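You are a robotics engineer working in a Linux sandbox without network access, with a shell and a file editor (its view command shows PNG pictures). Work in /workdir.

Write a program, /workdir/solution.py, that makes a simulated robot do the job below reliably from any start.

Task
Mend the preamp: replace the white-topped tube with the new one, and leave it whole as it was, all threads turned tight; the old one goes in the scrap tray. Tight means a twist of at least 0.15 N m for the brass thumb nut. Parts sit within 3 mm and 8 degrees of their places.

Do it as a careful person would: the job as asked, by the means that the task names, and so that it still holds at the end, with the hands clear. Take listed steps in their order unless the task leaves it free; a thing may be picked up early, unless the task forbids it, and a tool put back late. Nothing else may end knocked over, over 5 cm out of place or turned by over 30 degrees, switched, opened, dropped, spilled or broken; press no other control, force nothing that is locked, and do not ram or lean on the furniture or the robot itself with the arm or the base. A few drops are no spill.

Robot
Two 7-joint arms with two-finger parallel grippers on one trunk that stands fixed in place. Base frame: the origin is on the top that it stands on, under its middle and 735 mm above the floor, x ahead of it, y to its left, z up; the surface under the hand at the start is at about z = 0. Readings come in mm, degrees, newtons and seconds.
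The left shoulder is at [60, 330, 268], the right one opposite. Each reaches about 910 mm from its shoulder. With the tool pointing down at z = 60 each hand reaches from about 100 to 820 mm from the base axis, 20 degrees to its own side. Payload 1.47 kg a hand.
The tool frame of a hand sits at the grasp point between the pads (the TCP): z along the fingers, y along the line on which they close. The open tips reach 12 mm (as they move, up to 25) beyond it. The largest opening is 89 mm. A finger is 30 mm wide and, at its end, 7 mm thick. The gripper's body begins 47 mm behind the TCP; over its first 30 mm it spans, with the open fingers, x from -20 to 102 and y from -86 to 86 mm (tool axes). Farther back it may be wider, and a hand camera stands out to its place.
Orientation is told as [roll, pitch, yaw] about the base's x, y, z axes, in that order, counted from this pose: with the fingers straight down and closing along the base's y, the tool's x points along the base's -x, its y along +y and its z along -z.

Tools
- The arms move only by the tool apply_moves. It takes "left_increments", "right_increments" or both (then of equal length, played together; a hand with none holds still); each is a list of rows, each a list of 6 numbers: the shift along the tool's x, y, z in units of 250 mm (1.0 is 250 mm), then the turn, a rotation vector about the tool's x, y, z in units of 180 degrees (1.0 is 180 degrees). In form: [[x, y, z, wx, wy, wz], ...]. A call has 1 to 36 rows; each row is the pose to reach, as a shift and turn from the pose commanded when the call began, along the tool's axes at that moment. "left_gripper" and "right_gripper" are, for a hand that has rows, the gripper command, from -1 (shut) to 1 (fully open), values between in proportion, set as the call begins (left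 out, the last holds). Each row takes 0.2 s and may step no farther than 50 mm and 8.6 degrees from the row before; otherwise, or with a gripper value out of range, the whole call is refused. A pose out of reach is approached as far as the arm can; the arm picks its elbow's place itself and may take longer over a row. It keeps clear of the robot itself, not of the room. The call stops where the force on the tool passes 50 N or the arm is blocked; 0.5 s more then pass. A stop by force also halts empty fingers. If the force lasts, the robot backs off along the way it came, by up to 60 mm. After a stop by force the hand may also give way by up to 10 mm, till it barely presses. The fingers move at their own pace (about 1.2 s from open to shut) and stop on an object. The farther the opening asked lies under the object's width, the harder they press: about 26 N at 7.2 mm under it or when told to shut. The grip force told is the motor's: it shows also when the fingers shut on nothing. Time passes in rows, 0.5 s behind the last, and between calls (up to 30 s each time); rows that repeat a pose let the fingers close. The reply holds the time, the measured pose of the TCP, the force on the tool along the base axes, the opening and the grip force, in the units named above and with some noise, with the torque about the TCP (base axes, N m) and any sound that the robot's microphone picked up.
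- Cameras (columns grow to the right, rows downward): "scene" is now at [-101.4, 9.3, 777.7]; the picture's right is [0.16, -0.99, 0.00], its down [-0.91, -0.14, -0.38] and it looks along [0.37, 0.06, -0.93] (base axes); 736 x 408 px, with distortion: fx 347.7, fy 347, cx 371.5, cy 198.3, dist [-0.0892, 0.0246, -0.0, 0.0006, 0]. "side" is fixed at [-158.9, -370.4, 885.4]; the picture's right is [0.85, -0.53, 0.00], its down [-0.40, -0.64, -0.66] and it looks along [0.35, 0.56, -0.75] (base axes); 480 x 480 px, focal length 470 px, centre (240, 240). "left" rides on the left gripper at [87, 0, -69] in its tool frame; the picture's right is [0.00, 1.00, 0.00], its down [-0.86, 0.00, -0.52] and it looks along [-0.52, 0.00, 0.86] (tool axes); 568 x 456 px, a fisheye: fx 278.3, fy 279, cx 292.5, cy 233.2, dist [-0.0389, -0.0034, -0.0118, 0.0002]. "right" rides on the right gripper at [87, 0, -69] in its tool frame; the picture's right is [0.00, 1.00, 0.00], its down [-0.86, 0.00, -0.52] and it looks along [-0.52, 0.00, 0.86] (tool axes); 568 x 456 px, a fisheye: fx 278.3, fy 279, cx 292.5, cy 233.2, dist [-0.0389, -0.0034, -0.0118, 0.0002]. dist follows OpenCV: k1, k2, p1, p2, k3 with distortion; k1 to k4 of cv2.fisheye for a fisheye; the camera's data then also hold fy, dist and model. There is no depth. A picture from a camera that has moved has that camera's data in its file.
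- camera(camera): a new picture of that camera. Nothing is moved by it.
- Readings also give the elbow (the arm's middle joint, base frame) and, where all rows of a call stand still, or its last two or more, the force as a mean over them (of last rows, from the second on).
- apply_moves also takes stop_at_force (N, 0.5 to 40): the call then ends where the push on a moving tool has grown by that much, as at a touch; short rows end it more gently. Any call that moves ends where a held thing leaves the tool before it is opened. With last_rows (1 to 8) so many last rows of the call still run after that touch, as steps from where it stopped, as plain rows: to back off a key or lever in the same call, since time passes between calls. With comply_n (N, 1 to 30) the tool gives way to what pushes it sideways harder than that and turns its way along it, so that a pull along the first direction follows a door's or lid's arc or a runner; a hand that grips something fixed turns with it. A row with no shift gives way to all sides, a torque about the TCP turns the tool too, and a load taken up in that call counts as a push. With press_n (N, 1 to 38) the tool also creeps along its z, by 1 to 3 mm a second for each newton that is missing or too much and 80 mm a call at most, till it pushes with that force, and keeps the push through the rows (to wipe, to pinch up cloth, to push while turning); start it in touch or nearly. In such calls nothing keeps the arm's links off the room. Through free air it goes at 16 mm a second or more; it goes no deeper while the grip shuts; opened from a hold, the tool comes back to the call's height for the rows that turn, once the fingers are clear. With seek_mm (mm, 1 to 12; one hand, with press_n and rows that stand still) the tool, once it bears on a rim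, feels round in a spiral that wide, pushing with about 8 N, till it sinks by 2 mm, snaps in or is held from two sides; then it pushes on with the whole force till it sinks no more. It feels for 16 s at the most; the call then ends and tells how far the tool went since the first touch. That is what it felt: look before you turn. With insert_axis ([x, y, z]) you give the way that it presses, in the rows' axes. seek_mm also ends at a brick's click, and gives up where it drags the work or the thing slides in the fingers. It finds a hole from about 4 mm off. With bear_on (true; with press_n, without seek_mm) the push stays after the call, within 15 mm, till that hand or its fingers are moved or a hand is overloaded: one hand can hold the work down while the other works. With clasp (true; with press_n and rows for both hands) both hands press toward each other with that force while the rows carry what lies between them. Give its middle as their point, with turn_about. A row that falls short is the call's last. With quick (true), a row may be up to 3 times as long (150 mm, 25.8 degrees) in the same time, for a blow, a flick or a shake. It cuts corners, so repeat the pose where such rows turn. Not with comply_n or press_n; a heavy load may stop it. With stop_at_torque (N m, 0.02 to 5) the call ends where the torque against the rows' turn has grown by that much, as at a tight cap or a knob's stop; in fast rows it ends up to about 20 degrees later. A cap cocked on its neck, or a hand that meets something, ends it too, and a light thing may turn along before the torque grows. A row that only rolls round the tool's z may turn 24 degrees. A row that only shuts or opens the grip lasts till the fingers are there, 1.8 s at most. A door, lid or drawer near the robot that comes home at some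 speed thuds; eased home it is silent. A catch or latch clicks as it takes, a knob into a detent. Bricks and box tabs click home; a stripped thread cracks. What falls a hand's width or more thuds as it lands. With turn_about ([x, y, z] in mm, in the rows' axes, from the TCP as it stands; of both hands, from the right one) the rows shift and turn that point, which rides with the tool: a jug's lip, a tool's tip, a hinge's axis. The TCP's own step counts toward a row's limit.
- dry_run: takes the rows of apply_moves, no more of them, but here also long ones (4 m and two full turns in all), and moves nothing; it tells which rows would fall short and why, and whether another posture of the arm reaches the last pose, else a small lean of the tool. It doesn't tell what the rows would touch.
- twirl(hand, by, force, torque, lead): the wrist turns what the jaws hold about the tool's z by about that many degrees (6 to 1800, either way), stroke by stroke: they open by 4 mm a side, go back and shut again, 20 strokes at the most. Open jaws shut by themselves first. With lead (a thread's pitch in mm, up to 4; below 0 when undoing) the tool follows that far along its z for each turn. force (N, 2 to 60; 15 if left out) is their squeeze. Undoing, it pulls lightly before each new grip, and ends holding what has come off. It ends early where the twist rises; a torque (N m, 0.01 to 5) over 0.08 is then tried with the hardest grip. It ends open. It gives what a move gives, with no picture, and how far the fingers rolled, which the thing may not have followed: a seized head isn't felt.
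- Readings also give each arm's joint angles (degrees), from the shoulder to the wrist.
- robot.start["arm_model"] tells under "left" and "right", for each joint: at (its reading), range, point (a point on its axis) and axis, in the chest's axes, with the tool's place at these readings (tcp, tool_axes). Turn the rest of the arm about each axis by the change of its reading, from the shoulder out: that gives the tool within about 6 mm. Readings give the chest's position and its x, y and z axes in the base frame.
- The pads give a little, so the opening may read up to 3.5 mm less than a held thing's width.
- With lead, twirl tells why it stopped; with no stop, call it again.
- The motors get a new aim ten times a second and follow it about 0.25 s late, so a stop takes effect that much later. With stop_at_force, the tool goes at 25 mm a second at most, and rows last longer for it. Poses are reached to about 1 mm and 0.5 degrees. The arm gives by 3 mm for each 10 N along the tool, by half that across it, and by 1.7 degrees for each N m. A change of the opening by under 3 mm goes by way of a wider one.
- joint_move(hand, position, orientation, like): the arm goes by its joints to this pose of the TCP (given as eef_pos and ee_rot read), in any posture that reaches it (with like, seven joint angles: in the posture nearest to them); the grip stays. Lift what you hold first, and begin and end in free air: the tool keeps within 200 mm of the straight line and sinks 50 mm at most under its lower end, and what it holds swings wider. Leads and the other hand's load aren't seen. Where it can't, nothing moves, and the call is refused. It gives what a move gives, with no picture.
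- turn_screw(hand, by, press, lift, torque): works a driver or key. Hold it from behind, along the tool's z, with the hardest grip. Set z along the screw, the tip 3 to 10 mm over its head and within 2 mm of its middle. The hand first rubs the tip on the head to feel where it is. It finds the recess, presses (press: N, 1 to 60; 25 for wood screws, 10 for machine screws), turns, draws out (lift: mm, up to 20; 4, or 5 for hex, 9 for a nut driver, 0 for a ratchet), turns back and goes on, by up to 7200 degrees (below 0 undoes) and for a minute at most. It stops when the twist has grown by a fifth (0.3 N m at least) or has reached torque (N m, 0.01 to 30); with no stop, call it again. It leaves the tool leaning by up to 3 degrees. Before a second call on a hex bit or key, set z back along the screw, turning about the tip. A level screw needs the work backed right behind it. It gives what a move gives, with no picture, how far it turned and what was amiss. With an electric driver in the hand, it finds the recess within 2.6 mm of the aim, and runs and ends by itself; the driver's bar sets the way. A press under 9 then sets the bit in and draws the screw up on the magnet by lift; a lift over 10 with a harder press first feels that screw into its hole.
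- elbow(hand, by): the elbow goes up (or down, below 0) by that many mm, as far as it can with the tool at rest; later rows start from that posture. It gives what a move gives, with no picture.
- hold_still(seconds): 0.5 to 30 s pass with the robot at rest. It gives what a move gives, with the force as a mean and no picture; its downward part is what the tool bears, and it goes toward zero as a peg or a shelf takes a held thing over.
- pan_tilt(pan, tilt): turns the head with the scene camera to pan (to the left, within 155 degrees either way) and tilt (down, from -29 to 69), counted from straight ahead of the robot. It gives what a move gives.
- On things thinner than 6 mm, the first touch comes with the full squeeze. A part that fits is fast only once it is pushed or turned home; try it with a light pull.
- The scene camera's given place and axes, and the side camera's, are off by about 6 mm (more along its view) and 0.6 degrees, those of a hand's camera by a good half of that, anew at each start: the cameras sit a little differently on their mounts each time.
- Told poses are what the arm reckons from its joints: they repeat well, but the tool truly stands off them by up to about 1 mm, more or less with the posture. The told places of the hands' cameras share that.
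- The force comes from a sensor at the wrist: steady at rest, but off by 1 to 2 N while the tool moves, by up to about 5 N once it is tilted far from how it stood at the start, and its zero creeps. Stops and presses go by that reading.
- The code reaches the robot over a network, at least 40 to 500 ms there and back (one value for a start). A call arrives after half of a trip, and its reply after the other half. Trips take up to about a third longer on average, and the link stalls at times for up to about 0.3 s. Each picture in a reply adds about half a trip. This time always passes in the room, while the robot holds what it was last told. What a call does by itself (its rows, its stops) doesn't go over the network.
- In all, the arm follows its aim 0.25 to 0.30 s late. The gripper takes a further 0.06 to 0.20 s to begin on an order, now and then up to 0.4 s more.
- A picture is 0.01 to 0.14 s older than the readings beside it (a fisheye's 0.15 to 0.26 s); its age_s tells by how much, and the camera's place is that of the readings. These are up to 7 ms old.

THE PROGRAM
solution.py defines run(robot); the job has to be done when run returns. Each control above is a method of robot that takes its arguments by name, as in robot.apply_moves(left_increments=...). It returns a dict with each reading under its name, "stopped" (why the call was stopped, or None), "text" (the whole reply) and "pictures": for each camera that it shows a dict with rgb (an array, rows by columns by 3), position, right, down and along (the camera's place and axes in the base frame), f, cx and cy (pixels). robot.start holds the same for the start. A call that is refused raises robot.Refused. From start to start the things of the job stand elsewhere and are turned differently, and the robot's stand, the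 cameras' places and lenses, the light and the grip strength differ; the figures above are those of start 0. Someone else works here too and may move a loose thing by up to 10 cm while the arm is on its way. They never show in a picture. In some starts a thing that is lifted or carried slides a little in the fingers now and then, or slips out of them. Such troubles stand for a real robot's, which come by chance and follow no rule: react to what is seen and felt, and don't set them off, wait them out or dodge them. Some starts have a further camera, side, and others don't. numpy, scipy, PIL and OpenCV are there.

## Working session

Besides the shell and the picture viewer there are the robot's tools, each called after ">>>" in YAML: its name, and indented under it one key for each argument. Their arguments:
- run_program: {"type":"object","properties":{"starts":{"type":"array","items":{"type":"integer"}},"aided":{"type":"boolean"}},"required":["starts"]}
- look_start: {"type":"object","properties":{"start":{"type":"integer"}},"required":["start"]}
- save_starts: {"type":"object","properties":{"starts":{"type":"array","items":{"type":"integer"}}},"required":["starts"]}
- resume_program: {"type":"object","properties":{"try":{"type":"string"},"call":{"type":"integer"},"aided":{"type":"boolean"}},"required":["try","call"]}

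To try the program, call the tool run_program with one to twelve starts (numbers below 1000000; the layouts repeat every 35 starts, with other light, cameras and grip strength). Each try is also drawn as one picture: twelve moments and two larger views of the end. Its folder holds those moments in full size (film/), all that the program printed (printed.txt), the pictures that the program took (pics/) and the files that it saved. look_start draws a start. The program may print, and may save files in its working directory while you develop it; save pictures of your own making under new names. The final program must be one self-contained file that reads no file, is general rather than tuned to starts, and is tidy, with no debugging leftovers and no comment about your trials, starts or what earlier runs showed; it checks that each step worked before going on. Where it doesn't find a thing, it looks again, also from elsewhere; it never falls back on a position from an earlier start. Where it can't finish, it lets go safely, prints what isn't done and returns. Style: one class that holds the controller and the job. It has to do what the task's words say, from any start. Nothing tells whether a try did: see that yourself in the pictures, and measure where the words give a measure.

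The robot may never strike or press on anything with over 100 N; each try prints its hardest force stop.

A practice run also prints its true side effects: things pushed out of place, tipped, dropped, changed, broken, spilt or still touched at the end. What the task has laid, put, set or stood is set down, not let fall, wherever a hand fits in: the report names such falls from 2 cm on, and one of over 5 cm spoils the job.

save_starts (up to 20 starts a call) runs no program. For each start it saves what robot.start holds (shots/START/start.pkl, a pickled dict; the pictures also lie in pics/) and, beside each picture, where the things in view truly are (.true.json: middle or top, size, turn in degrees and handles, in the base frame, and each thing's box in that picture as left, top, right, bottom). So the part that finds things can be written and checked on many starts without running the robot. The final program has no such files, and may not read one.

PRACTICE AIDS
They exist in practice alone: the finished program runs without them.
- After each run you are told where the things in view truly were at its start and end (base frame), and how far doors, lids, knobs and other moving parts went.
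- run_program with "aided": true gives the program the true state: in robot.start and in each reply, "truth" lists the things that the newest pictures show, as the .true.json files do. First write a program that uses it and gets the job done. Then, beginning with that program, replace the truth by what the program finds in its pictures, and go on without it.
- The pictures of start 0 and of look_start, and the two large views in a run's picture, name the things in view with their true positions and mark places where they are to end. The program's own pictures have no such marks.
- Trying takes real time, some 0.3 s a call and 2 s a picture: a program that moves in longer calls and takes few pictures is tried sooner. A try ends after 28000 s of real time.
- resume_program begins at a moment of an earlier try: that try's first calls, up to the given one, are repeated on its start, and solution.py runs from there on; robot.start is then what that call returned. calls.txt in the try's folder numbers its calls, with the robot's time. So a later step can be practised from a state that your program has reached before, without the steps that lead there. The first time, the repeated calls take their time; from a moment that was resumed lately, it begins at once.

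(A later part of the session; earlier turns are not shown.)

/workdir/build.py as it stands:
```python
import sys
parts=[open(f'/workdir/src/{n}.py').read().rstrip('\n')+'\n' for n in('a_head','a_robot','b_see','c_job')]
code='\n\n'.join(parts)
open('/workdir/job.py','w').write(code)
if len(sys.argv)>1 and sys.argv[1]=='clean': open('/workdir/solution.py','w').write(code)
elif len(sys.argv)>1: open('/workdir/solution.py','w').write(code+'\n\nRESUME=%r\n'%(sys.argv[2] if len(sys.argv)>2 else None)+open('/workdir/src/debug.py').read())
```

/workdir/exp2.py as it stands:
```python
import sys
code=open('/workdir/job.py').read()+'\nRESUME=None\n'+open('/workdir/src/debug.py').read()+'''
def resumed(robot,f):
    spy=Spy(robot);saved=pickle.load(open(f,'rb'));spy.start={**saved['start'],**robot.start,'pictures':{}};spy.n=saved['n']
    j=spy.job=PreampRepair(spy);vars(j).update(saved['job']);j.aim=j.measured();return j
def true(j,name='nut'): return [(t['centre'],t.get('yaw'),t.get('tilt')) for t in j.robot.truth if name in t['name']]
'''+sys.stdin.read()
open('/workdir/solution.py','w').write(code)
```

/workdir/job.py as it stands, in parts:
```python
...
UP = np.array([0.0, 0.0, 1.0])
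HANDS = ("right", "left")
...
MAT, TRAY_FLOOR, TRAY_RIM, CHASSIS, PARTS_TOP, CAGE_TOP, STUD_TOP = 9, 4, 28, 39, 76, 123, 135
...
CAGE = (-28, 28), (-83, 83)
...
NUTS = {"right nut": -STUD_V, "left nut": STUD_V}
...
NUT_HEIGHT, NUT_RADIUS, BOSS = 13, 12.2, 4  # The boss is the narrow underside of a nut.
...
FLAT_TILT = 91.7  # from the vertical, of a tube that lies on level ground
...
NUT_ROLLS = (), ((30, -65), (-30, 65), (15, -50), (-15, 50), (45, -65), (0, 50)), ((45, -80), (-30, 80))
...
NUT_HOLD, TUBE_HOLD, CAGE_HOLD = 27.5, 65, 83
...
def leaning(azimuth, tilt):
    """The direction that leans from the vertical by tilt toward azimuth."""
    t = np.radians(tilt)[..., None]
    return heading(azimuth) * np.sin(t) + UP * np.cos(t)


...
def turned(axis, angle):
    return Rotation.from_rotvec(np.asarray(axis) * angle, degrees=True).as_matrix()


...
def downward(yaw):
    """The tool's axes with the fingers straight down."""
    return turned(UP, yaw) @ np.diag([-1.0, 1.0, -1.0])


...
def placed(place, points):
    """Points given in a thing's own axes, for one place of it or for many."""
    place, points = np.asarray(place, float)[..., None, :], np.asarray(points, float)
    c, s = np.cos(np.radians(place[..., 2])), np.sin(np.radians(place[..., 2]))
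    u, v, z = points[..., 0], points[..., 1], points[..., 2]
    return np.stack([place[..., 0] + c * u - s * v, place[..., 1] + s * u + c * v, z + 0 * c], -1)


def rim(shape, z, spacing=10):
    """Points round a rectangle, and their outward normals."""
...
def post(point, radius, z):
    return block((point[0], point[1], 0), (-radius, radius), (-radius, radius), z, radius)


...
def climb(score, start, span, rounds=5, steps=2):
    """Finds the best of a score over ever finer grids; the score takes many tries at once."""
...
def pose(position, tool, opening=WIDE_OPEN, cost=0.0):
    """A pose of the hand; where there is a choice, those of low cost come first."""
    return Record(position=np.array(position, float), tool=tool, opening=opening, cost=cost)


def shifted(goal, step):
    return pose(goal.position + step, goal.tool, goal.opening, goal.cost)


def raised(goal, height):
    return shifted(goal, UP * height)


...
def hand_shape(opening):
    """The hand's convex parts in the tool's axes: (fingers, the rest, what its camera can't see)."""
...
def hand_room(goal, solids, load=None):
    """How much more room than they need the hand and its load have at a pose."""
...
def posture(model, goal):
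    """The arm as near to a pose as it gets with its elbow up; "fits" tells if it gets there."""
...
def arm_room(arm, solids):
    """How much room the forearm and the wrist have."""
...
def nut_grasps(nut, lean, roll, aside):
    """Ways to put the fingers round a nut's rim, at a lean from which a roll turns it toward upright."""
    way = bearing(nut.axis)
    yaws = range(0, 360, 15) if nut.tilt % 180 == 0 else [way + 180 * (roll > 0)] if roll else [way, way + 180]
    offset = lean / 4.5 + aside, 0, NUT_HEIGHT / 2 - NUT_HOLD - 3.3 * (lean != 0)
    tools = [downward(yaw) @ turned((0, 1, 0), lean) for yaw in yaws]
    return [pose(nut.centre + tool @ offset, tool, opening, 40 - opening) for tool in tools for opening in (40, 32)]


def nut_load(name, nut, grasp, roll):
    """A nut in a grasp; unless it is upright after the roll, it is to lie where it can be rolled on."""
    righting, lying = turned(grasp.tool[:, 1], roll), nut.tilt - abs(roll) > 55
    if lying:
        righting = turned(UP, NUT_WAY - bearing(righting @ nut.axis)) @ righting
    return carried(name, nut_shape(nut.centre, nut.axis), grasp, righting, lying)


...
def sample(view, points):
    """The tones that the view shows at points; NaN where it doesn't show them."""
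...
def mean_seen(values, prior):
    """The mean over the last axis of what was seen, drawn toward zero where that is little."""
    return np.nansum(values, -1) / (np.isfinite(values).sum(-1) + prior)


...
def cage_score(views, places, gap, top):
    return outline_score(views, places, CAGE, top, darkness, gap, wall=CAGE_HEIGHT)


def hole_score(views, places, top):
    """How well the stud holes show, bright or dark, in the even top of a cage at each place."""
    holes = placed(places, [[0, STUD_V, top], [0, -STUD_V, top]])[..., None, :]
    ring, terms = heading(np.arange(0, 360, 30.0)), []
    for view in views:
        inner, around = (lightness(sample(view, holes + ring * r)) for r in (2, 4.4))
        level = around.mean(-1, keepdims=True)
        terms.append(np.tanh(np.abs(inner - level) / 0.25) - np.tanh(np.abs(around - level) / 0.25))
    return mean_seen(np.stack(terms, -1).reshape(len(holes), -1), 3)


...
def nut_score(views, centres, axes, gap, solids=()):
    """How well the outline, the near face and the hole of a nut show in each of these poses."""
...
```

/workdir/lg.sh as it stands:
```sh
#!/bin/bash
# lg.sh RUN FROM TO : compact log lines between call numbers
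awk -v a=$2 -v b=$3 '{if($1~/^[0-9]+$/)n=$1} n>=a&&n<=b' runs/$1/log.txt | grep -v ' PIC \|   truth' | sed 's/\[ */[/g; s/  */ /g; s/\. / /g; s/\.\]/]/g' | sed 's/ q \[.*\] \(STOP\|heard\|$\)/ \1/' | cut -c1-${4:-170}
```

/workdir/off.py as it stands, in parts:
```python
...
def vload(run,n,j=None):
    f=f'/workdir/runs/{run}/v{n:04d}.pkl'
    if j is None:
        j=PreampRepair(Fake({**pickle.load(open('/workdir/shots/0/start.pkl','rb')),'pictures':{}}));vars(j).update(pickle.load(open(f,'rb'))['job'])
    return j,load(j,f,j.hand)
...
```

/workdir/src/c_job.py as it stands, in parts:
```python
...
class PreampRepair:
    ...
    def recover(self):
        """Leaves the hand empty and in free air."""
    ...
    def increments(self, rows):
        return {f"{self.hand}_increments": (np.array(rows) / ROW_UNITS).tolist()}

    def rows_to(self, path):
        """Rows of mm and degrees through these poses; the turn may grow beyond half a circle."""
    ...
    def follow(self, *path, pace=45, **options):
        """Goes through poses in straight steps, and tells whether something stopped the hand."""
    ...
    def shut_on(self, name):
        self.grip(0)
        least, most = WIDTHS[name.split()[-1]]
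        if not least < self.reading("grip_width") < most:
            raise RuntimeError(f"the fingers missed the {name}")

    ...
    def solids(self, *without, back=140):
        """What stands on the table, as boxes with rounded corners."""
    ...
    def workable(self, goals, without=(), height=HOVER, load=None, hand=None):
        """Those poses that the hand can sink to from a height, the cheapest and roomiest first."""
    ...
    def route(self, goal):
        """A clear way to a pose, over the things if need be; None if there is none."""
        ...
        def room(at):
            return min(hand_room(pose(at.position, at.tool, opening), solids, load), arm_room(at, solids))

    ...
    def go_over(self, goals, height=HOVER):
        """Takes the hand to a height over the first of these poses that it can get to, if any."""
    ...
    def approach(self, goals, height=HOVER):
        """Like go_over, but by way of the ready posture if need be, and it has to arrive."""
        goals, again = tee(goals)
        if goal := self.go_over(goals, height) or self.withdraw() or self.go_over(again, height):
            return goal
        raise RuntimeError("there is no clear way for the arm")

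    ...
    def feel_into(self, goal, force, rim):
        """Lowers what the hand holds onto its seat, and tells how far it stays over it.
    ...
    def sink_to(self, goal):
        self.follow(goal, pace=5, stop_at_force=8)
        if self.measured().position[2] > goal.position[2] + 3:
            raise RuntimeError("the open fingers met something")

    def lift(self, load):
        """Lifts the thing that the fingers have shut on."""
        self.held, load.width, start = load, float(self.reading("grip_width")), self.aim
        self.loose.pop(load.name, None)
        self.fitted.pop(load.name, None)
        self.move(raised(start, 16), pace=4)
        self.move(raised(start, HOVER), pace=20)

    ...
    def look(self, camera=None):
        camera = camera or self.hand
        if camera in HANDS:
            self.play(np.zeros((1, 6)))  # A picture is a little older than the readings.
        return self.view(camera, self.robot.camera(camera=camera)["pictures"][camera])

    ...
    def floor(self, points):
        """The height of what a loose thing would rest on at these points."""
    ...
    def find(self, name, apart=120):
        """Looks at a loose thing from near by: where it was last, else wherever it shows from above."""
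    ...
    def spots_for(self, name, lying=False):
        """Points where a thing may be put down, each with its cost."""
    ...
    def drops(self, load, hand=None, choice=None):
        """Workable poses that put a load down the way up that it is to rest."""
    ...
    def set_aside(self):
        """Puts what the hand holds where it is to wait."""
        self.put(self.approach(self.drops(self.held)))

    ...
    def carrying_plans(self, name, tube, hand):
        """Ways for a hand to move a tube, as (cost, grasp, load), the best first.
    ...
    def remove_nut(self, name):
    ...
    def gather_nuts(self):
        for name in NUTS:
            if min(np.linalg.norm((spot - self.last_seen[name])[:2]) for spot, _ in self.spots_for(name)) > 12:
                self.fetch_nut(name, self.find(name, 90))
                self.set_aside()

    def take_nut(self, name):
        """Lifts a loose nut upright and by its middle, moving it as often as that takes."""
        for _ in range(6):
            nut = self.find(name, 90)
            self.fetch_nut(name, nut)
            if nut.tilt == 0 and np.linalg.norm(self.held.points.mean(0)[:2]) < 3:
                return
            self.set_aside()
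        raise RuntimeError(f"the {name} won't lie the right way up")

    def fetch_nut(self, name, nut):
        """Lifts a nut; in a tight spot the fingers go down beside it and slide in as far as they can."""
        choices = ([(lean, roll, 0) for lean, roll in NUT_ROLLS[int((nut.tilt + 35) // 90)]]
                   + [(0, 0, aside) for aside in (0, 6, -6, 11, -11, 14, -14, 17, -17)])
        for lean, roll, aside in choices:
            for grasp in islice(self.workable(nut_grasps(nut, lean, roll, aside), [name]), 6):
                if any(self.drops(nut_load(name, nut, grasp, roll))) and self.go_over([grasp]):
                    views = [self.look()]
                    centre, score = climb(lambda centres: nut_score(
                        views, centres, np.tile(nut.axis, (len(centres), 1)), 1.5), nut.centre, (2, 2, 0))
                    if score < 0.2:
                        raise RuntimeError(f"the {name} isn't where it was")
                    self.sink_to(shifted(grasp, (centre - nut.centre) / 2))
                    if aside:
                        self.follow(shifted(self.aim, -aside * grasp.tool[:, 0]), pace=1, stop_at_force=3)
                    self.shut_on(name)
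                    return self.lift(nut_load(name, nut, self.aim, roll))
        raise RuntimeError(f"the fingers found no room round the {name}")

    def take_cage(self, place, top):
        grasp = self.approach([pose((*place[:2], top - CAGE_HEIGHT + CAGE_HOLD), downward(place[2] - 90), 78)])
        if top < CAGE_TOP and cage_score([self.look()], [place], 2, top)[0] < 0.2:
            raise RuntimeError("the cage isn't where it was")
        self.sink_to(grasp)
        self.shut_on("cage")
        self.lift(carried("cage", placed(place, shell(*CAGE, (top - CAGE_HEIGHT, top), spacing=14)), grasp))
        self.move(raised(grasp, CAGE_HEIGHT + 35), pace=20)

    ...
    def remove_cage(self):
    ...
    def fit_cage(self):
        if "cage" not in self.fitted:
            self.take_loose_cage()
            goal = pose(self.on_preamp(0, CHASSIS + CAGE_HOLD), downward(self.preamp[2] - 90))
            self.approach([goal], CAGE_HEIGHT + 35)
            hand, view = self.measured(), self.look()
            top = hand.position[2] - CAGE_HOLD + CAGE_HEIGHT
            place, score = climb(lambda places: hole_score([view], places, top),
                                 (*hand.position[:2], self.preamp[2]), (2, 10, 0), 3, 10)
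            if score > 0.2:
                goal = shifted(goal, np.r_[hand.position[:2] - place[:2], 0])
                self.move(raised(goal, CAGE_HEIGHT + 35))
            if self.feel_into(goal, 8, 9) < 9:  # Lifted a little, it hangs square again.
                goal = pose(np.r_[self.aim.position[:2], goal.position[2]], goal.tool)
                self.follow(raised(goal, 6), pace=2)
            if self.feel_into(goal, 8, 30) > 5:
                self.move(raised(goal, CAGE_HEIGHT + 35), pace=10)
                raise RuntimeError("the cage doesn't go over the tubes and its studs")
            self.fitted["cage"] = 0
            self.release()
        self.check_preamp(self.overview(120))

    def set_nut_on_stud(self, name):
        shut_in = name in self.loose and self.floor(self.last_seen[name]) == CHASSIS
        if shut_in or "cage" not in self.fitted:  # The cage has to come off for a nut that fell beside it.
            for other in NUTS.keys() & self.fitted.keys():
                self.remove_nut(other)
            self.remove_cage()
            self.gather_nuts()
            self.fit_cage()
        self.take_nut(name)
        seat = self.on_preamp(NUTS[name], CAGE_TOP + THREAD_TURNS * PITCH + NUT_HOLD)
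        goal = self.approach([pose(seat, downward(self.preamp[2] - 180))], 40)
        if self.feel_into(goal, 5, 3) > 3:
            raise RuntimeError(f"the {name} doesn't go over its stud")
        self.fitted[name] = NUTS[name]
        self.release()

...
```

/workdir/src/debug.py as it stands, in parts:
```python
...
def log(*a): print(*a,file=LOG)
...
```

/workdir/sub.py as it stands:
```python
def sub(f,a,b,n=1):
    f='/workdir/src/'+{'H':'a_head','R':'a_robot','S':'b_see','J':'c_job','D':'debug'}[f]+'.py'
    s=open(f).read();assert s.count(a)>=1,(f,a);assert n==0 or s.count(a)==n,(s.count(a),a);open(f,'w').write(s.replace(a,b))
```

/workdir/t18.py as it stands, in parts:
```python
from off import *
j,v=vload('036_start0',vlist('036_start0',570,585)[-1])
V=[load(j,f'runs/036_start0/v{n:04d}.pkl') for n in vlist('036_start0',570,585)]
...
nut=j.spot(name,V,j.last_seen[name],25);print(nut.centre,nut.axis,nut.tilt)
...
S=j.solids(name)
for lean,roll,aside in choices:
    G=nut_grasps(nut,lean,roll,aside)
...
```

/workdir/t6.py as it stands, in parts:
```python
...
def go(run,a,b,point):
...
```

```bash
cd /workdir && cp -r src src_bak036 && python3 - <<'E'
from sub import sub
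sub('S','''def hole_score(views, places, top):''','''def contrast_score(view, place, top):
    """How well the edges of a cage's top show from near by, lighter or darker than what is beyond."""
    own, outward = rim(CAGE, top, 6)
    step = sample(view, placed(place, own - 2 * outward)) - sample(view, placed(place, own + 2 * outward))
    return mean_seen(np.tanh(np.sqrt((step * step) @ [1, 2, 2]) / 0.25), len(own) / 4)


def hole_score(views, places, top):''')
sub('J','''        if top < CAGE_TOP and cage_score([self.look()], [place], 2, top)[0] < 0.2:
            raise RuntimeError("the cage isn't where it was")
''','''        if top < CAGE_TOP:
            best, score = climb(partial(contrast_score, self.look(), top=top), place, (6, 30, 0), 3, 10)
            if score < 0.5 or np.linalg.norm(best - place) > 5:
                raise RuntimeError("the cage isn't where it was")
''')
sub('J','''            if self.feel_into(goal, 8, 9) < 9:  # Lifted a little, it hangs square again.
                goal = pose(np.r_[self.aim.position[:2], goal.position[2]], goal.tool)
                self.follow(raised(goal, 6), pace=2)
            if self.feel_into(goal, 8, 30) > 5:
''','''            if self.feel_into(goal, 8, 10) < 10:  # Lifted a little, it hangs square again.
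                goal = pose(np.r_[self.aim.position[:2], goal.position[2]], goal.tool)
                self.follow(pose(self.aim.position + UP * 6, goal.tool), pace=2)
            if self.feel_into(goal, 8, 30) > 10:
''')
sub('R','''    yaws = range(0, 360, 15) if nut.tilt % 180 == 0 else [way + 180 * (roll > 0)] if roll else [way, way + 180]
    offset = lean / 4.5 + aside, 0, NUT_HEIGHT / 2 - NUT_HOLD - 3.3 * (lean != 0)
    tools = [downward(yaw) @ turned((0, 1, 0), lean) for yaw in yaws]
    return [pose(nut.centre + tool @ offset, tool, opening, 40 - opening) for tool in tools for opening in (40, 32)]
''','''    if nut.tilt % 180 == 0:
        yaws = [(yaw, 0) for yaw in range(0, 360, 15)]
    elif roll:
        yaws = [(way + 180 * (roll > 0), 0)]
    else:
        yaws = [(way + flip + skew, abs(skew)) for flip in (0, 180) for skew in (0, -16, 16)]
    offset = lean / 4.5 + aside, 0, NUT_HEIGHT / 2 - NUT_HOLD - 3.3 * (lean != 0)
    tools = [(downward(yaw) @ turned((0, 1, 0), lean), cost) for yaw, cost in yaws]
    return [pose(nut.centre + tool @ offset, tool, opening, cost + 40 - opening)
            for tool, cost in tools for opening in (40, 32)]
''')
sub('J','''        for name in NUTS:
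            if min(np.linalg.norm((spot - self.last_seen[name])[:2]) for spot, _ in self.spots_for(name)) > 12:
                self.fetch_nut(name, self.find(name, 90))
                self.set_aside()
''','''        for name in NUTS:
            spot, _ = self.spots_for(name)[0]
            if np.linalg.norm((spot - self.last_seen[name])[:2]) > 12:
                self.fetch_nut(name, self.find(name, 90))
                self.set_aside()

    def open_again(self):
        """Takes the cage off once more, for a nut that has fallen where the hand has no room."""
        for name in NUTS.keys() & self.fitted.keys():
            self.remove_nut(name)
        self.remove_cage()
        self.gather_nuts()
        self.fit_cage()
''')
sub('J','''            nut = self.find(name, 90)
            self.fetch_nut(name, nut)
            if nut.tilt == 0''','''            nut = self.find(name, 90)
            if not any(self.nut_plans(name, nut)):
                self.open_again()
                continue
            self.fetch_nut(name, nut)
            if nut.tilt == 0''')
sub('J','''    def fetch_nut(self, name, nut):
        """Lifts a nut; in a tight spot the fingers go down beside it and slide in as far as they can."""
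        choices = ([(lean, roll, 0) for lean, roll in NUT_ROLLS[int((nut.tilt + 35) // 90)]]
                   + [(0, 0, aside) for aside in (0, 6, -6, 11, -11, 14, -14, 17, -17)])
        for lean, roll, aside in choices:
            for grasp in islice(self.workable(nut_grasps(nut, lean, roll, aside), [name]), 6):
                if any(self.drops(nut_load(name, nut, grasp, roll))) and self.go_over([grasp]):
                    views = [self.look()]
                    centre, score = climb(lambda centres: nut_score(
                        views, centres, np.tile(nut.axis, (len(centres), 1)), 1.5), nut.centre, (2, 2, 0))
                    if score < 0.2:
                        raise RuntimeError(f"the {name} isn't where it was")
                    self.sink_to(shifted(grasp, (centre - nut.centre) / 2))
                    if aside:
                        self.follow(shifted(self.aim, -aside * grasp.tool[:, 0]), pace=1, stop_at_force=3)
                    self.shut_on(name)
                    return self.lift(nut_load(name, nut, self.aim, roll))
        raise RuntimeError(f"the fingers found no room round the {name}")
''','''    def nut_plans(self, name, nut):
        """Ways to move a nut, as (grasp, roll, how far the grasp is beside it), the best first."""
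        choices = ([(lean, roll, 0) for lean, roll in NUT_ROLLS[int((nut.tilt + 35) // 90)]]
                   + [(0, 0, aside) for aside in (0, 6, -6, 11, -11, 14, -14, 17, -17)])
        for lean, roll, aside in choices:
            for grasp in islice(self.workable(nut_grasps(nut, lean, roll, aside), [name]), 6):
                if any(self.drops(nut_load(name, nut, grasp, roll))):
                    yield grasp, roll, aside

    def fetch_nut(self, name, nut):
        """Lifts a nut; in a tight spot the fingers go down beside it and slide in as far as they can."""
        for grasp, roll, aside in self.nut_plans(name, nut):
            if self.go_over([grasp]):
                views = [self.look()]
                centre, score = climb(lambda centres: nut_score(
                    views, centres, np.tile(nut.axis, (len(centres), 1)), 1.5), nut.centre, (2, 2, 0))
                if score < 0.2:
                    raise RuntimeError(f"the {name} isn't where it was")
                self.sink_to(shifted(grasp, (centre - nut.centre) / 2))
                if aside:
                    self.follow(shifted(self.aim, -aside * grasp.tool[:, 0]), pace=1, stop_at_force=3)
                self.shut_on(name)
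                return self.lift(nut_load(name, nut, self.aim, roll))
        raise RuntimeError(f"the fingers found no room round the {name}")
''')
sub('J','''        shut_in = name in self.loose and self.floor(self.last_seen[name]) == CHASSIS
        if shut_in or "cage" not in self.fitted:  # The cage has to come off for a nut that fell beside it.
            for other in NUTS.keys() & self.fitted.keys():
                self.remove_nut(other)
            self.remove_cage()
            self.gather_nuts()
            self.fit_cage()
        self.take_nut(name)
''','''        if "cage" not in self.fitted:
            self.open_again()
        self.take_nut(name)
''')
E
python3 build.py && python3 - <<'E'
from off import *
import re
for run in sorted(glob.glob('runs/03[136]_start*')):
    L=open(run+'/log.txt').read().split('\n')
    for i,l in enumerate(L):
        if 'spot_cage {' in l:
            m=[x for x in L[i:i+8] if ' PIC ' in x]
            if not m: continue
            n=int(m[0].split()[0])
            j,v=vload(run[5:],n)
            if 'cage' not in j.loose or abs(v.hand.opening-78)>2: continue
            pl=np.array(eval(re.search(r'place=(\[.*?\])',l).group(1)));top=j.loose['cage'].top
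            out=[]
            for d in ([0,0,0],[0,15,0],[0,-25,0],[0,50,0],[0,-50,0],[20,0,0]):
                b,s=climb(partial(contrast_score,v,top=top),pl+d,(6,30,0),3,10);out.append((round(float(np.linalg.norm(b-pl-d)),1),round(float(s),2)))
            print(run[5:],n,out)
            break
E
sed -i 's/^for lean,roll,aside in choices:/print([(round(bearing(-g.tool[:,0])),r,a) for g,r,a in j.nut_plans(name,nut)]);j.fitted={"other tube":26,"old tube":-26};j.loose["cage"]=block((174,-49,0),*CAGE,(9,93));print([(round(bearing(-g.tool[:,0])),r,a) for g,r,a in j.nut_plans(name,nut)])\nfor lean,roll,aside in []:/' t18.py; python3 t18.py
```

```text
031_start10 437 [(1.3, 0.72), (14.3, 0.72), (25.5, 0.72), (38.3, 0.64), (50.3, 0.73), (2.7, 0.37)]
031_start34 393 [(1.7, 0.76), (15.8, 0.76), (24.0, 0.75), (39.8, 0.68), (31.5, 0.69), (3.6, 0.41)]
031_start4 429 [(0.3, 0.74), (15.0, 0.74), (25.5, 0.74), (46.5, 0.67), (50.3, 0.74), (3.9, 0.41)]
033_start12 416 [(0.8, 0.73), (15.0, 0.73), (25.5, 0.72), (37.5, 0.65), (34.5, 0.62), (2.6, 0.42)]
033_start18 429 [(1.7, 0.74), (15.1, 0.74), (24.8, 0.74), (39.0, 0.66), (49.5, 0.74), (1.8, 0.37)]
033_start22 525 [(1.0, 0.74), (15.8, 0.74), (24.8, 0.74), (39.0, 0.67), (34.5, 0.64), (3.5, 0.42)]
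033_start6 452 [(0.6, 0.72), (15.0, 0.72), (25.5, 0.72), (36.8, 0.66), (33.8, 0.62), (13.7, 0.39)]
036_start0 397 [(0.9, 0.73), (15.0, 0.73), (24.8, 0.73), (39.0, 0.67), (31.5, 0.64), (0.6, 0.44)]
036_start1 385 [(1.0, 0.71), (14.3, 0.71), (25.5, 0.71), (46.5, 0.64), (46.5, 0.63), (2.1, 0.45)]
036_start11 431 [(2.1, 0.74), (13.6, 0.74), (26.3, 0.74), (34.5, 0.67), (33.0, 0.68), (3.2, 0.38)]
036_start13 407 [(0.8, 0.73), (14.3, 0.73), (25.5, 0.73), (48.0, 0.7), (50.3, 0.73), (2.8, 0.4)]
036_start23 366 [(0.3, 0.72), (15.0, 0.72), (25.5, 0.72), (34.5, 0.65), (48.0, 0.67), (1.8, 0.4)]
036_start3 400 [(1.3, 0.73), (15.1, 0.73), (24.8, 0.74), (36.8, 0.67), (49.5, 0.74), (1.8, 0.38)]
036_start5 413 [(2.0, 0.75), (15.9, 0.75), (24.8, 0.75), (38.3, 0.67), (49.5, 0.75), (2.9, 0.4)]
036_start8 369 [(1.3, 0.74), (14.3, 0.74), (25.5, 0.74), (46.5, 0.68), (33.8, 0.66), (2.4, 0.39)]
036_start9 389 [(0.9, 0.74), (14.3, 0.74), (25.5, 0.74), (38.3, 0.66), (51.0, 0.74), (2.2, 0.4)]
[240.56  26.34  21.55] [-0.33 -0.94 -0.13] 97.5
[(87, 0, 14), (87, 0, 14), (87, 0, 17), (87, 0, 17)]
[]
```

```bash
cd /workdir && python3 - <<'E'
from sub import sub
sub('J','''        if name not in self.fitted:  # One that has fallen off the cage is fetched once that is gone.
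            if (nut := self.find(name, 90)).centre[2] > CAGE_TOP:
                self.fetch_nut(name, nut)
                self.set_aside()
            return
''','''        if name not in self.fitted:
            return self.stow_nut(name)
''')
sub('J','''    def gather_nuts(self):
        for name in NUTS:
            spot, _ = self.spots_for(name)[0]
            if np.linalg.norm((spot - self.last_seen[name])[:2]) > 12:
                self.fetch_nut(name, self.find(name, 90))
                self.set_aside()
''','''    def stow_nut(self, name):
        """Moves a stray nut to where it is to wait; one that the cage is in the way of is left for later."""
        nut = self.find(name, 90)
        if self.fetch_nut(name, nut):
            self.set_aside()
        elif "cage" in self.fitted and nut.centre[2] > CAGE_TOP:
            raise RuntimeError(f"the fingers found no room round the {name}")

    def gather_nuts(self):
        for name in NUTS:
            spot, _ = self.spots_for(name)[0]
            if np.linalg.norm((spot - self.last_seen[name])[:2]) > 12:
                self.stow_nut(name)
''')
sub('J','''            if not any(self.nut_plans(name, nut)):
                self.open_again()
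                continue
            self.fetch_nut(name, nut)
''','''            if not self.fetch_nut(name, nut):
                self.open_again()
                raise RuntimeError(f"the fingers found no room round the {name}")
''')
sub('J','''        """Lifts a nut; in a tight spot the fingers go down beside it and slide in as far as they can."""
''','''        """Lifts a nut, and tells whether the hand had room for that.

        In a tight spot the fingers go down beside the nut and slide in as far as they can.
        """
''')
sub('J','''                return self.lift(nut_load(name, nut, self.aim, roll))
        raise RuntimeError(f"the fingers found no room round the {name}")
''','''                self.lift(nut_load(name, nut, self.aim, roll))
                return True
        return False
''')
sub('J','self.recover() for _ in range(5)):','self.recover() for _ in range(7)):')
E
python3 build.py; cat t13.py; grep '^##\|^!!' runs/036_start24/log.txt | head -20; ./lg.sh 036_start24 36 120 260 | head -70
```

```text
from t6 import *
j,t=go('033_start24',43,55,(155,404,14))
j.hand='left'
for h in HANDS:
    P=j.carrying_plans('new tube',t,h);print(h,len(P))
    base=post(j.models['left'].point[0],63,(0,330))
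    for c,g,l in P[:14]:
        a=posture(j.models[h],g);w=g.position-247*g.tool[:,2]
        print('  ',round(c),'lay' if l.lying else 'stand',g.position,'z',g.tool[:,2],'x',g.tool[:,0],'open',g.opening,'base room',round(hand_room(g,[base]),0),'wrist r',round(np.hypot(*(w-base.middle)[:2])),a.angles.round())
print(j.models['left'].point)
## find the preamp and the tray after call 0 01:06:12 preamp None
## stand the new tube ready after call 41 01:08:10 preamp [245.8 199.4   0.1]
!! the fingers found no room round the new tube
## let go after call 80 01:09:49 preamp [245.8 199.4   0.1]
## draw back after call 81 01:09:50 preamp [245.8 199.4   0.1]
## stand the new tube ready after call 84 01:09:52 preamp [245.8 199.4   0.1]
!! the fingers found no room round the new tube
## let go after call 116 01:10:47 preamp [245.8 199.4   0.1]
## draw back after call 117 01:10:49 preamp [245.8 199.4   0.1]
## stand the new tube ready after call 120 01:10:51 preamp [245.8 199.4   0.1]
!! the fingers found no room round the new tube
## let go after call 155 01:11:48 preamp [245.8 199.4   0.1]
## draw back after call 156 01:11:49 preamp [245.8 199.4   0.1]
## stand the new tube ready after call 159 01:11:51 preamp [245.8 199.4   0.1]
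!! the fingers found no room round the new tube
36 t60 r 1 [244.7 220.8 222.8] [0 0 -90] F [-0.1 0.1 0.1] Mz 0.0 w 88.8 
39 t64 r 14 [224.4 200.5 223.1] [-0 0 -0] F [0 0.2 0 ] Mz 0.0 w 88.8 
40 t64 r 1 [224.1 200.6 223.1] [-0 0 -0] F [-0.1 0.3 -0.1] Mz 0.0 w 88.8 
 = fit_nut [244.31, 131.45, 136.0] 0.7
 = fit_nut [243.89, 263.0, 136.0] 0.41
 = fit_nut [246.26, 130.67, 136.0] 0.71
 = fit_nut [246.62, 264.33, 136.0] 0.53
 = fit_nut [247.55, 135.24, 136.0] 0.41
 = fit_nut [247.52, 267.49, 136.0] 0.69
 = fit_nut [244.7, 135.01, 136.0] 0.48
 = fit_nut [244.16, 267.37, 136.0] 0.58
 = fit_place [245.49, 199.78, 0.17] 0.19
 = spot_tray {centre=[200.2, -210.79, 28.0] score=0.63}
 = spot_tube {centre=[155.38, 405.17, 14.39] axis=[-0.91, 0.4, -0.03] tilt=91.7 score=0.38}
## stand the new tube ready after call 41 01:08:10 preamp [245.8 199.4 0.1]
42 t88 r J {'by': 200} [224.2 200.6 223.1] [-0 0 -0] F [-0.2 0.1 -0.1] Mz 0.0 w 88.8 
44 t93 r 22 [339.4 49.3 327.6] [0 -0 -93] F [0 0.1 0 ] Mz 0.0 w 88.8 
45 t96 r 11 [361.2 -30 366.2] [-0 -0 -135] F [0.1 0.3 0 ] Mz 0.0 w 88.8 
46 t97 r J [360 -29.8 366.2] [0 0 -135] F [0 0.1 0.1] Mz 0.0 w 88.8 
47 t99 r J [358 -438.7 378.8] [-0 0 160] F [0.2 0 0.2] Mz 0.0 w 88.8 
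48 t103 l J [386.3 481.4 422.1] [0 0 -155] F [-0.1 -0.6 -0.1] Mz 0.0 w 88.8 
50 t106 l 12 [155.2 546 129.5] [0 -0 -90] F [-0.3 -0.4 -0.6] Mz -0.01 w 88.8 
51 t106 l 1 [155.1 546.1 129.5] [-0 -0 -90] F [0.3 -0.6 -0.4] Mz 0.0 w 88.8 
54 t110 l 15 [244.8 405.9 113.8] [-0 0 180] F [-0.9 -1.2 -0.3] Mz -0.01 w 88.8 
55 t111 l 1 [244.6 406 113.6] [0 0 -180] F [-0.3 -0.4 -0.1] Mz 0.0 w 88.8 
 = spot_tube {centre=[155.56, 404.07, 14.39] axis=[-0.89, 0.45, -0.03] tilt=91.7 score=0.37}
57 dry left hand would fall short: row 27, 28 (row 27: the arm would meet the robot's body; short by 68.0 mm and 0.0 degrees; no clear posture reaches the last pose from here)
58 dry left hand would fall short: row 28 (row 28: the arm would meet the robot's body; short by 57.0 mm and 0.0 degrees; no clear posture reaches the last pose from here; it does with the tool turned by [-12.0, 6.0, 8.0] degrees about t
59 dry left hand would fall short: row 27, 28 (row 27: the arm would meet the robot's body; short by 102.0 mm and 0.0 degrees; no clear posture reaches the last pose from here)
60 dry left hand would fall short: row 29 (row 29: the arm would meet the robot's body; short by 58.0 mm and 0.0 degrees; no clear posture reaches the last pose from here; it does with the tool turned by [-25.0, 7.0, 15.0] degrees about 
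61 dry left hand would fall short: row 4, 5 (row 4: the arm would meet the robot's body; short by 6.0 mm and 2.0 degrees; no clear posture reaches the last pose from here)
62 dry left hand would fall short: row 3, 4 (row 3: the arm would meet the robot's body; short by 6.0 mm and 2.0 degrees; no clear posture reaches the last pose from here)
63 dry left hand would fall short: row 3, 4 (row 3: the arm would meet the robot's body; short by 4.0 mm and 2.0 degrees; no clear posture reaches the last pose from here)
64 dry left hand would fall short: row 3, 4 (row 3: the arm would meet the robot's body; short by 4.0 mm and 2.0 degrees; no clear posture reaches the last pose from here)
66 t124 l 12 [385.9 482.3 421.2] [-0 -0 -155] F [-0.4 -0.9 -0.3] Mz 0.0 w 88.8 
67 t125 l J [385.6 481.9 421.6] [-0 -0 -155] F [0 -0.7 -0.2] Mz 0.0 w 88.8 
68 t129 l J [-509.9 451.9 161.4] [0 0 -12] F [-0.3 -0.7 -0.4] Mz 0.0 w 88.8 
69 t132 r J [360 -30.5 366.3] [-0 -0 -135] F [0 0.3 0.1] Mz 0.0 w 88.8 
70 dry right hand would fall short: row 17 (row 17: the arm would meet the robot's body; short by 63.0 mm and 0.0 degrees; no clear posture reaches the last pose from here)
71 dry right hand would fall short: row 17 (row 17: the arm would meet the robot's body; short by 63.0 mm and 0.0 degrees; no clear posture reaches the last pose from here)
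72 dry right hand would fall short: row 15, 16, 17 (row 15: the arm would meet the other arm; short by 5.0 mm and 1.0 degrees; no clear posture reaches the last pose from here)
73 dry right hand would fall short: row 16, 17 (row 16: the arm would meet the other arm; short by 18.0 mm and 3.0 degrees; no clear posture reaches the last pose from here)
74 dry right hand would fall short: row 15, 16, 17 (row 15: the arm would meet the other arm; short by 20.0 mm and 4.0 degrees; no clear posture reaches the last pose from here)
75 dry right hand would fall short: row 15, 16, 17 (row 15: the arm would meet the other arm; short by 20.0 mm and 4.0 degrees; no clear posture reaches the last pose from here)
76 dry right hand would fall short: row 16, 17 (row 16: the arm would meet the other arm; short by 12.0 mm and 2.0 degrees; no clear posture reaches the last pose from here)
77 dry right hand would fall short: row 16, 17 (row 16: the arm would meet the robot's body; short by 11.0 mm and 2.0 degrees; no clear posture reaches the last pose from here)
78 dry right hand would fall short: row 16, 17 (row 16: the arm would meet the robot's body; short by 11.0 mm and 2.0 degrees; no clear posture reaches the last pose from here)
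79 dry right hand would fall short: row 17, 18 (row 17: the arm would meet the robot's body; short by 27.0 mm and 5.0 degrees; no clear posture reaches the last pose from here)
80 dry right hand would fall short: row 17, 18 (row 17: the arm would meet the robot's body; short by 27.0 mm and 5.0 degrees; no clear posture reaches the last pose from here)
!! the fingers found no room round the new tube
## let go after call 80 01:09:49 preamp [245.8 199.4 0.1]
81 t136 r 2 [359.9 -29.4 366.4] [-0 -0 -135] F [0 0.2 0.3] Mz 0.0 w 88.8 
## draw back after call 81 01:09:50 preamp [245.8 199.4 0.1]
83 t137 r 2 [360.9 -28.9 366 ] [0 0 -135] F [0.1 0.3 -0.1] Mz 0.0 w 88.8 
84 t138 r J [360.4 -29 366.2] [-0 0 -135] F [0.3 0.3 0.3] Mz 0.0 w 88.8 
## stand the new tube ready after call 84 01:09:52 preamp [245.8 199.4 0.1]
86 t139 r 2 [359.7 -30.4 366.1] [0 0 -135] F [0.1 0.4 0.1] Mz 0.0 w 88.8 
87 t140 r J [359.7 -30.3 366.1] [0 0 -135] F [0.1 0.3 0 ] Mz -0.01 w 88.8 
88 t142 r J [357.5 -438.5 378.7] [-0 0 160] F [0.3 0.1 0.1] Mz -0.01 w 88.8 
89 t146 l J [386 482.7 422.4] [0 0 -155] F [-0.3 -0.6 -0.3] Mz 0.0 w 88.8 
91 t149 l 12 [241.1 427.3 114.2] [0 -0 -165] F [-0.4 -0.7 -0.5] Mz 0.0 w 88.8 
92 t150 l 1 [241.4 427.5 114.5] [0 -0 -165] F [-0.2 -0.4 -0.8] Mz 0.01 w 88.8 
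95 t153 l 15 [118.6 539.1 129.5] [-0 0 -75] F [-0.4 -0.8 0.1] Mz 0.01 w 88.8 
96 t154 l 1 [118.8 539.1 129.5] [-0 0 -75] F [-0.2 -0.9 0.1] Mz 0.0 w 88.8 
 = spot_tube {centre=[154.45, 403.57, 14.39] axis=[-0.85, 0.52, -0.03] tilt=91.7 score=0.34}
98 dry left hand would fall short: row 20, 21 (row 20: the arm would meet the robot's body; short by 66.0 mm and 0.0 degrees; no clear posture reaches the last pose from here; it does with the tool turned by [-25.0, 9.0, 15.0] degrees ab
99 dry left hand would fall short: row 20 (row 20: the arm would meet the robot's body; short by 58.0 mm and 0.0 degrees; no clear posture reaches the last pose from here; it does with the tool turned by [-22.0, 13.0, 15.0] degrees about
100 dry left hand would fall short: row 20 (row 20: the arm would meet the robot's body; short by 58.0 mm and 0.0 degrees; no clear posture reaches the last pose from here; it does with the tool turned by [-22.0, 13.0, 15.0] degrees about
101 dry left hand would fall short: row 20, 21 (row 20: the arm would meet the robot's body; short by 113.0 mm and 0.0 degrees; no clear posture reaches the last pose from here)
102 dry left hand would fall short: row 11 (row 11: the arm would meet the robot's body; short by 70.0 mm and 1.0 degrees; no clear posture reaches the last pose from here; it does with the tool turned by [-25.0, 9.0, 15.0] degrees about 
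```

```bash
cd /workdir && cat t6.py | head -30; cat > t13.py <<'E'
from t6 import *
j,t=go('036_start24',50,55,(155,404,14))
j.hand='left'
for h in HANDS:
    P=j.carrying_plans('new tube',t,h);print(h,len(P))
    base=post(j.models['left'].point[0],63,(0,330))
    for c,g,l in P[:30]:
        a=posture(j.models[h],g);w=g.position-247*g.tool[:,2]
        print('  ',round(c),'lay' if l.lying else 'stand',g.position.round(),'z',g.tool[:,2],'x',g.tool[:,0],'open',g.opening,'base room',round(hand_room(g,[base]),0),'wrist r',round(np.hypot(*(w-base.middle)[:2])),a.angles.round())
E
python3 t13.py
```

```text
from off import *
def go(run,a,b,point):
    L=vlist(run,a,b);j,_=vload(run,L[0]);V=[vload(run,n,j)[1] for n in L]
    t=j.spot('new tube',V,np.array(point,float),140)
    print(run,L,t and (t.centre,t.axis,round(t.tilt,1),round(t.score,2)))
    return j,t
def plans(j,t,name='new tube'):
  for h in HANDS:
    t0=time.time();P=j.carrying_plans(name,t,h);print('  ',h,len(P),f'{time.time()-t0:.1f}s')
    for c,g,l in P[:2]:
        d=next(j.drops(l,h));ax=d.tool@g.tool.T@t.axis
        print('    ',round(c),'lay' if l.lying else 'stand',g.position,'lean',round(np.degrees(np.arccos(min(1,-g.tool[2,2])))),'open',g.opening,'->',d.position,'way',round(bearing(ax)),'j4',round(posture(j.models[h],raised(g,70)).angles[3]))
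if __name__=='__main__':
  for a in(('031_start24',43,62,(155,404,14)),('031_start24',66,80,(155,404,14)),('031_start22',43,62,(244,339,23)),('026_start10',44,62,(331,598,14)),('026_start2',43,62,(338,330,36))):
    j,t=go(*a)
    if t: plans(j,t)
  for run in('031_start23','031_start0','031_start6','031_start18'):
    L=vlist(run,280,400);j,v=vload(run,L[-1]);print(run,j.loose['tray'].middle);plans(j,j.fitted_tube(j.socket),'old tube')
036_start24 [52] (array([157.38, 404.1 ,  14.39]), array([-0.96,  0.27, -0.03]), np.float64(91.7), np.float64(0.31))
right 10
   60 lay [177. 398.  39.] z [-0.23  0.12 -0.97] x [ 0.86 -0.45 -0.26] open 46 base room 10.0 wrist r 177 [77. 72.  0. 37. 16. 69. 99.]
   64 lay [164. 401.  33.] z [-0.44  0.23 -0.87] x [-0.77  0.4   0.5 ] open 46 base room 7.0 wrist r 214 [ 74.  68.   0.  48.  34.  62. -94.]
   68 lay [177. 398.  39.] z [-0.23  0.12 -0.97] x [-0.86  0.45  0.26] open 46 base room 8.0 wrist r 177 [ 77.  72.   0.  37.  16.  69. -81.]
   69 lay [179. 397.  40.] z [-0.44  0.23 -0.87] x [-0.77  0.4   0.5 ] open 46 base room 20.0 wrist r 229 [ 73.  67.   0.  48.  33.  63. -95.]
   74 lay [177. 398.  44.] z [-0.23  0.12 -0.97] x [ 0.86 -0.45 -0.26] open 46 base room 10.0 wrist r 177 [77. 71.  0. 37. 16. 69. 99.]
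   75 lay [154. 403.  32.] z [-0.63  0.33 -0.71] x [-0.63  0.33  0.71] open 46 base room 10.0 wrist r 249 [  71.   69.    0.   51.   51.   64. -107.]
   79 lay [164. 401.  33.] z [-0.44  0.23 -0.87] x [ 0.77 -0.4  -0.5 ] open 46 base room 9.0 wrist r 214 [74. 68.  0. 48. 34. 62. 86.]
   82 lay [177. 398.  44.] z [-0.23  0.12 -0.97] x [-0.86  0.45  0.26] open 46 base room 8.0 wrist r 177 [ 77.  71.   0.  37.  16.  69. -81.]
   86 lay [179. 397.  40.] z [-0.44  0.23 -0.87] x [ 0.77 -0.4  -0.5 ] open 46 base room 24.0 wrist r 229 [73. 67.  0. 48. 33. 63. 85.]
   87 lay [166. 400.  32.] z [-0.63  0.33 -0.71] x [-0.63  0.33  0.71] open 46 base room 20.0 wrist r 261 [  70.   69.    0.   50.   51.   65. -107.]
left 8
   52 lay [153. 405.  33.] z [-0.48  0.13 -0.87] x [-0.83  0.23  0.5 ] open 54 base room 5.0 wrist r 216 [-15. -24.  -0. 178. -18.  54. 164.]
   53 lay [164. 402.  39.] z [-0.48  0.13 -0.87] x [-0.83  0.23  0.5 ] open 54 base room 14.0 wrist r 227 [-13. -23.  -0. 176. -17.  55. 164.]
   58 lay [164. 401.  33.] z [-0.44  0.23 -0.87] x [-0.77  0.4   0.5 ] open 46 base room 7.0 wrist r 214 [ -8. -24.  -0. 178. -21.  53. 161.]
   62 lay [179. 397.  40.] z [-0.44  0.23 -0.87] x [-0.77  0.4   0.5 ] open 46 base room 20.0 wrist r 229 [ -6. -22.  -0. 175. -20.  55. 162.]
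   71 lay [153. 405.  33.] z [-0.48  0.13 -0.87] x [ 0.83 -0.23 -0.5 ] open 54 base room 12.0 wrist r 216 [-15. -24.  -0. 178. -18.  54. -16.]
   73 lay [153. 405.  33.] z [-0.48  0.13 -0.87] x [ 0.83 -0.23 -0.5 ] open 42 base room 13.0 wrist r 216 [-15. -24.  -0. 178. -18.  54. -16.]
   76 lay [153. 407.  33.] z [-0.5   0.03 -0.87] x [ 0.86 -0.05 -0.5 ] open 46 base room 17.0 wrist r 227 [-21. -21.  -0. 176. -15.  54. -12.]
   81 lay [164. 401.  33.] z [-0.44  0.23 -0.87] x [ 0.77 -0.4  -0.5 ] open 46 base room 9.0 wrist r 214 [ -8. -24.  -0. 178. -21.  53. -19.]
```

```bash
cd /workdir && python3 exp2.py <<'E'
def run(robot):
    j=resumed(robot,'/workdir/runs/036_start24/s0041.pkl')
    name='new tube'
    tube=Record(centre=np.array([155.3,404.2,14.39]),axis=leaning(np.array(152.),np.array(FLAT_TILT)),tilt=FLAT_TILT)
    print([t for t in robot.start.get('truth',[]) if t['name']=='tube'])
    model=j.models['right'];S=j.solids(name)
    G=[]
    for flip in (0,180):
      for along in (36,28,20):
        for skew in (0,12,-12,20,-20):
          for lean in (15,30,45,60):
            for side in (0,15,-15):
              for depth in (9,4):
                tool=turned(tube.axis,side)@downward(152+flip+skew)@turned((0,1,0),lean*(1 if flip else -1))
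                if tool[:,2]@tube.axis<0: tool=turned(tube.axis,side)@downward(152+flip+skew)@turned((0,1,0),-lean*(1 if flip else -1))
                p=tube.centre+tube.axis*(along-37)-12*tool[:,2]
                low=(p+np.vstack(hand_shape(44)[0])@tool.T)[:,2].min()
                p=p+UP*(tube.centre[2]-depth-low)
                g=pose(p,tool,44);g.key=(flip,along,skew,lean,side,depth)
                room=min(hand_room(raised(g,h),S) for h in (0,35,70))
                if room>0 and depth==9:
                    a=posture(model,g)
                    if a.fits and arm_room(a,S)>0: g.room=room;g.q=a.angles;G.append(g)
    log(len(G))
    j.approach([pose((260,300,260),downward(150),44)],0)
    for g in G:
        path=j.route(raised(g,70))
        if not path: log('K',g.key,'no route');continue
        sketch=path[:-2:len(path)//30+1]+path[-2:]+[g]
        t=robot.dry_run(**j.increments(j.rows_to(sketch)))['text']
        m=re.search(r'short: row ([\d, ]+) \(row \d+: (.*?); short by ([\d.]+)',t)
        log('K',g.key,round(g.room),'OK' if 'fall short' not in t else (len(sketch),m.group(1),m.group(2)[-12:],m.group(3)) if m else t[:100])
E
```

```text
(no output)
```

>>> resume_program:
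  try: "036_start24"
  call: 41
  aided: true

```text
start 24: the program ran to its end; ended at 86 s after 33 calls; force stops 0; side effects: none; picture: runs/037_start24/film.png
truly, at the start (base frame, mm): tube cage middle [245.0, 200.0, 81.0], turned -90.0 degrees; tube middle [245.0, 226.0, 77.0], turned -90.0 degrees; tube middle [155.0, 404.0, 14.0], turned 51.0 degrees; brass thumb nut middle [245.0, 268.0, 129.0], turned -90.0 degrees; brass thumb nut middle [245.0, 132.0, 129.0], turned -90.0 degrees; white-topped tube middle [245.0, 174.0, 77.0], turned -90.0 degrees; scrap tray top [201.0, -217.0, 4.0], turned -83.0 degrees; teal band t-shirt middle [455.0, 622.0, 36.0], its own corners (two of the hem, then the upper outer ends) [[376.0, 622.0, 2.0], [448.0, 633.0, 2.0], [502.0, 529.0, 1.0], [400.0, 705.0, 1.0]], the middle of its top edge [537.0, 609.0, 5.0], 19% lying open; preamp leaflet middle [520.0, 222.0, 133.0], turned -101.0 degrees; tube preamp middle [269.0, 200.0, 72.0], turned -90.0 degrees; preamp board middle [275.0, 200.0, 12.0], turned -90.0 degrees
truly, at the end (base frame, mm): tube cage middle [245.0, 200.0, 81.0], turned -90.0 degrees; tube middle [245.0, 226.0, 77.0], turned -90.0 degrees; tube middle [155.0, 404.0, 14.0], turned 51.0 degrees; brass thumb nut middle [245.0, 268.0, 129.0], turned -90.0 degrees; brass thumb nut middle [245.0, 132.0, 129.0], turned -90.0 degrees; white-topped tube middle [245.0, 174.0, 77.0], turned -90.0 degrees; scrap tray top [201.0, -217.0, 4.0], turned -83.0 degrees; tube preamp middle [269.0, 200.0, 72.0], turned -90.0 degrees; preamp board middle [275.0, 200.0, 12.0], turned -90.0 degrees; preamp leaflet middle [520.0, 222.0, 133.0], turned -101.0 degrees; teal band t-shirt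 middle [455.0, 622.0, 36.0], its own corners (two of the hem, then the upper outer ends) [[376.0, 622.0, 2.0], [448.0, 633.0, 2.0], [502.0, 529.0, 1.0], [400.0, 705.0, 1.0]], the middle of its top edge [537.0, 609.0, 5.0], 19% lying open
[{'name': 'tube', 'centre': [245.0, 226.0, 77.0], 'size': [30.0, 30.0, 74.0], 'yaw': -90.0, 'tilt': 0, 'foot_top_z': [40.0, 114.0]}, {'name': 'tube', 'centre': [155.0, 404.0, 14.0], 'size': [30.0, 30.0, 74.0], 'yaw': 51.0, 'tilt': 92, 'foot_top_z': [-4.0, 33.0]}]
```

```bash
cd /workdir && grep -v ' dry ' runs/037_start24/log.txt | cut -c1-150
```

```text
29
42 t71 r J {'by': 200} [224.2 200.5 223.3] [-0.  0. -0.] F [-0.1  0.1  0. ] Mz 0.0 w 88.8 q [ 40  21  39  96 -14  69 -98] 
44 t73 r 1 {'gripper': -0.01} [224.4 200.4 223.2] [-0.  0. -0.] F [-0.2  0.2  0. ] Mz 0.0 w 43.5 q [ 39  21  39  96 -14  69 -98] 
45 t78 r 22  [252.8 281.2 254.9] [  -0.   -0. -154.] F [-0.1  0.1  0.3] Mz 0.01 w 43.5 q [64 37 13 62 -8 82 50] 
46 t80 r 9  [259.9 300.  260.4] [ -0.  -0. 150.] F [ 0.1 -0.1  0.1] Mz -0.01 w 43.5 q [ 70  43   4  50  -2  87 103] 
K (0, 36, 0, 30, 0, 9) 7 (8, '8', "robot's body", '15.0')
K (0, 36, 12, 30, -15, 9) 7 OK
K (0, 36, 20, 30, -15, 9) 11 OK
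K (0, 36, -20, 30, 15, 9) 0 (7, '7', "robot's body", '70.0')
K (0, 28, 0, 30, 0, 9) 9 OK
K (0, 28, 12, 30, -15, 9) 6 OK
K (0, 28, 20, 30, -15, 9) 16 OK
K (0, 20, 0, 15, 0, 9) 6 OK
K (0, 20, 0, 30, 0, 9) 6 OK
K (0, 20, 12, 30, -15, 9) 3 OK
K (0, 20, 20, 30, -15, 9) 13 OK
K (180, 36, 0, 30, 0, 9) no route
K (180, 36, 0, 45, 0, 9) 6 (17, '14, 15', 'he other arm', '6.0')
K (180, 36, 12, 60, -15, 9) 0 OK
K (180, 36, -12, 45, 15, 9) 13 OK
K (180, 36, -20, 30, 15, 9) 0 (25, '25', "robot's body", '70.0')
K (180, 36, -20, 45, 15, 9) 5 (27, '27', "robot's body", '12.0')
K (180, 28, 0, 30, 0, 9) 10 (30, '29, 30', 'he other arm', '109.0')
K (180, 28, 0, 45, 0, 9) 3 OK
K (180, 28, -12, 45, 15, 9) 7 OK
K (180, 28, -20, 30, 15, 9) 5 OK
K (180, 28, -20, 45, 15, 9) 2 OK
K (180, 20, 0, 15, 0, 9) 4 (29, '25, 26, 27, 28, 29', 'he other arm', '7.0')
K (180, 20, 0, 30, 0, 9) 12 (30, '29, 30', 'he other arm', '94.0')
K (180, 20, 0, 45, 0, 9) 1 OK
K (180, 20, -12, 30, 0, 9) 7 (28, '27, 28', 'he other arm', '91.0')
K (180, 20, -12, 45, 15, 9) 2 OK
K (180, 20, 20, 45, -15, 9) 3 OK
K (180, 20, -20, 30, 15, 9) 9 OK
```

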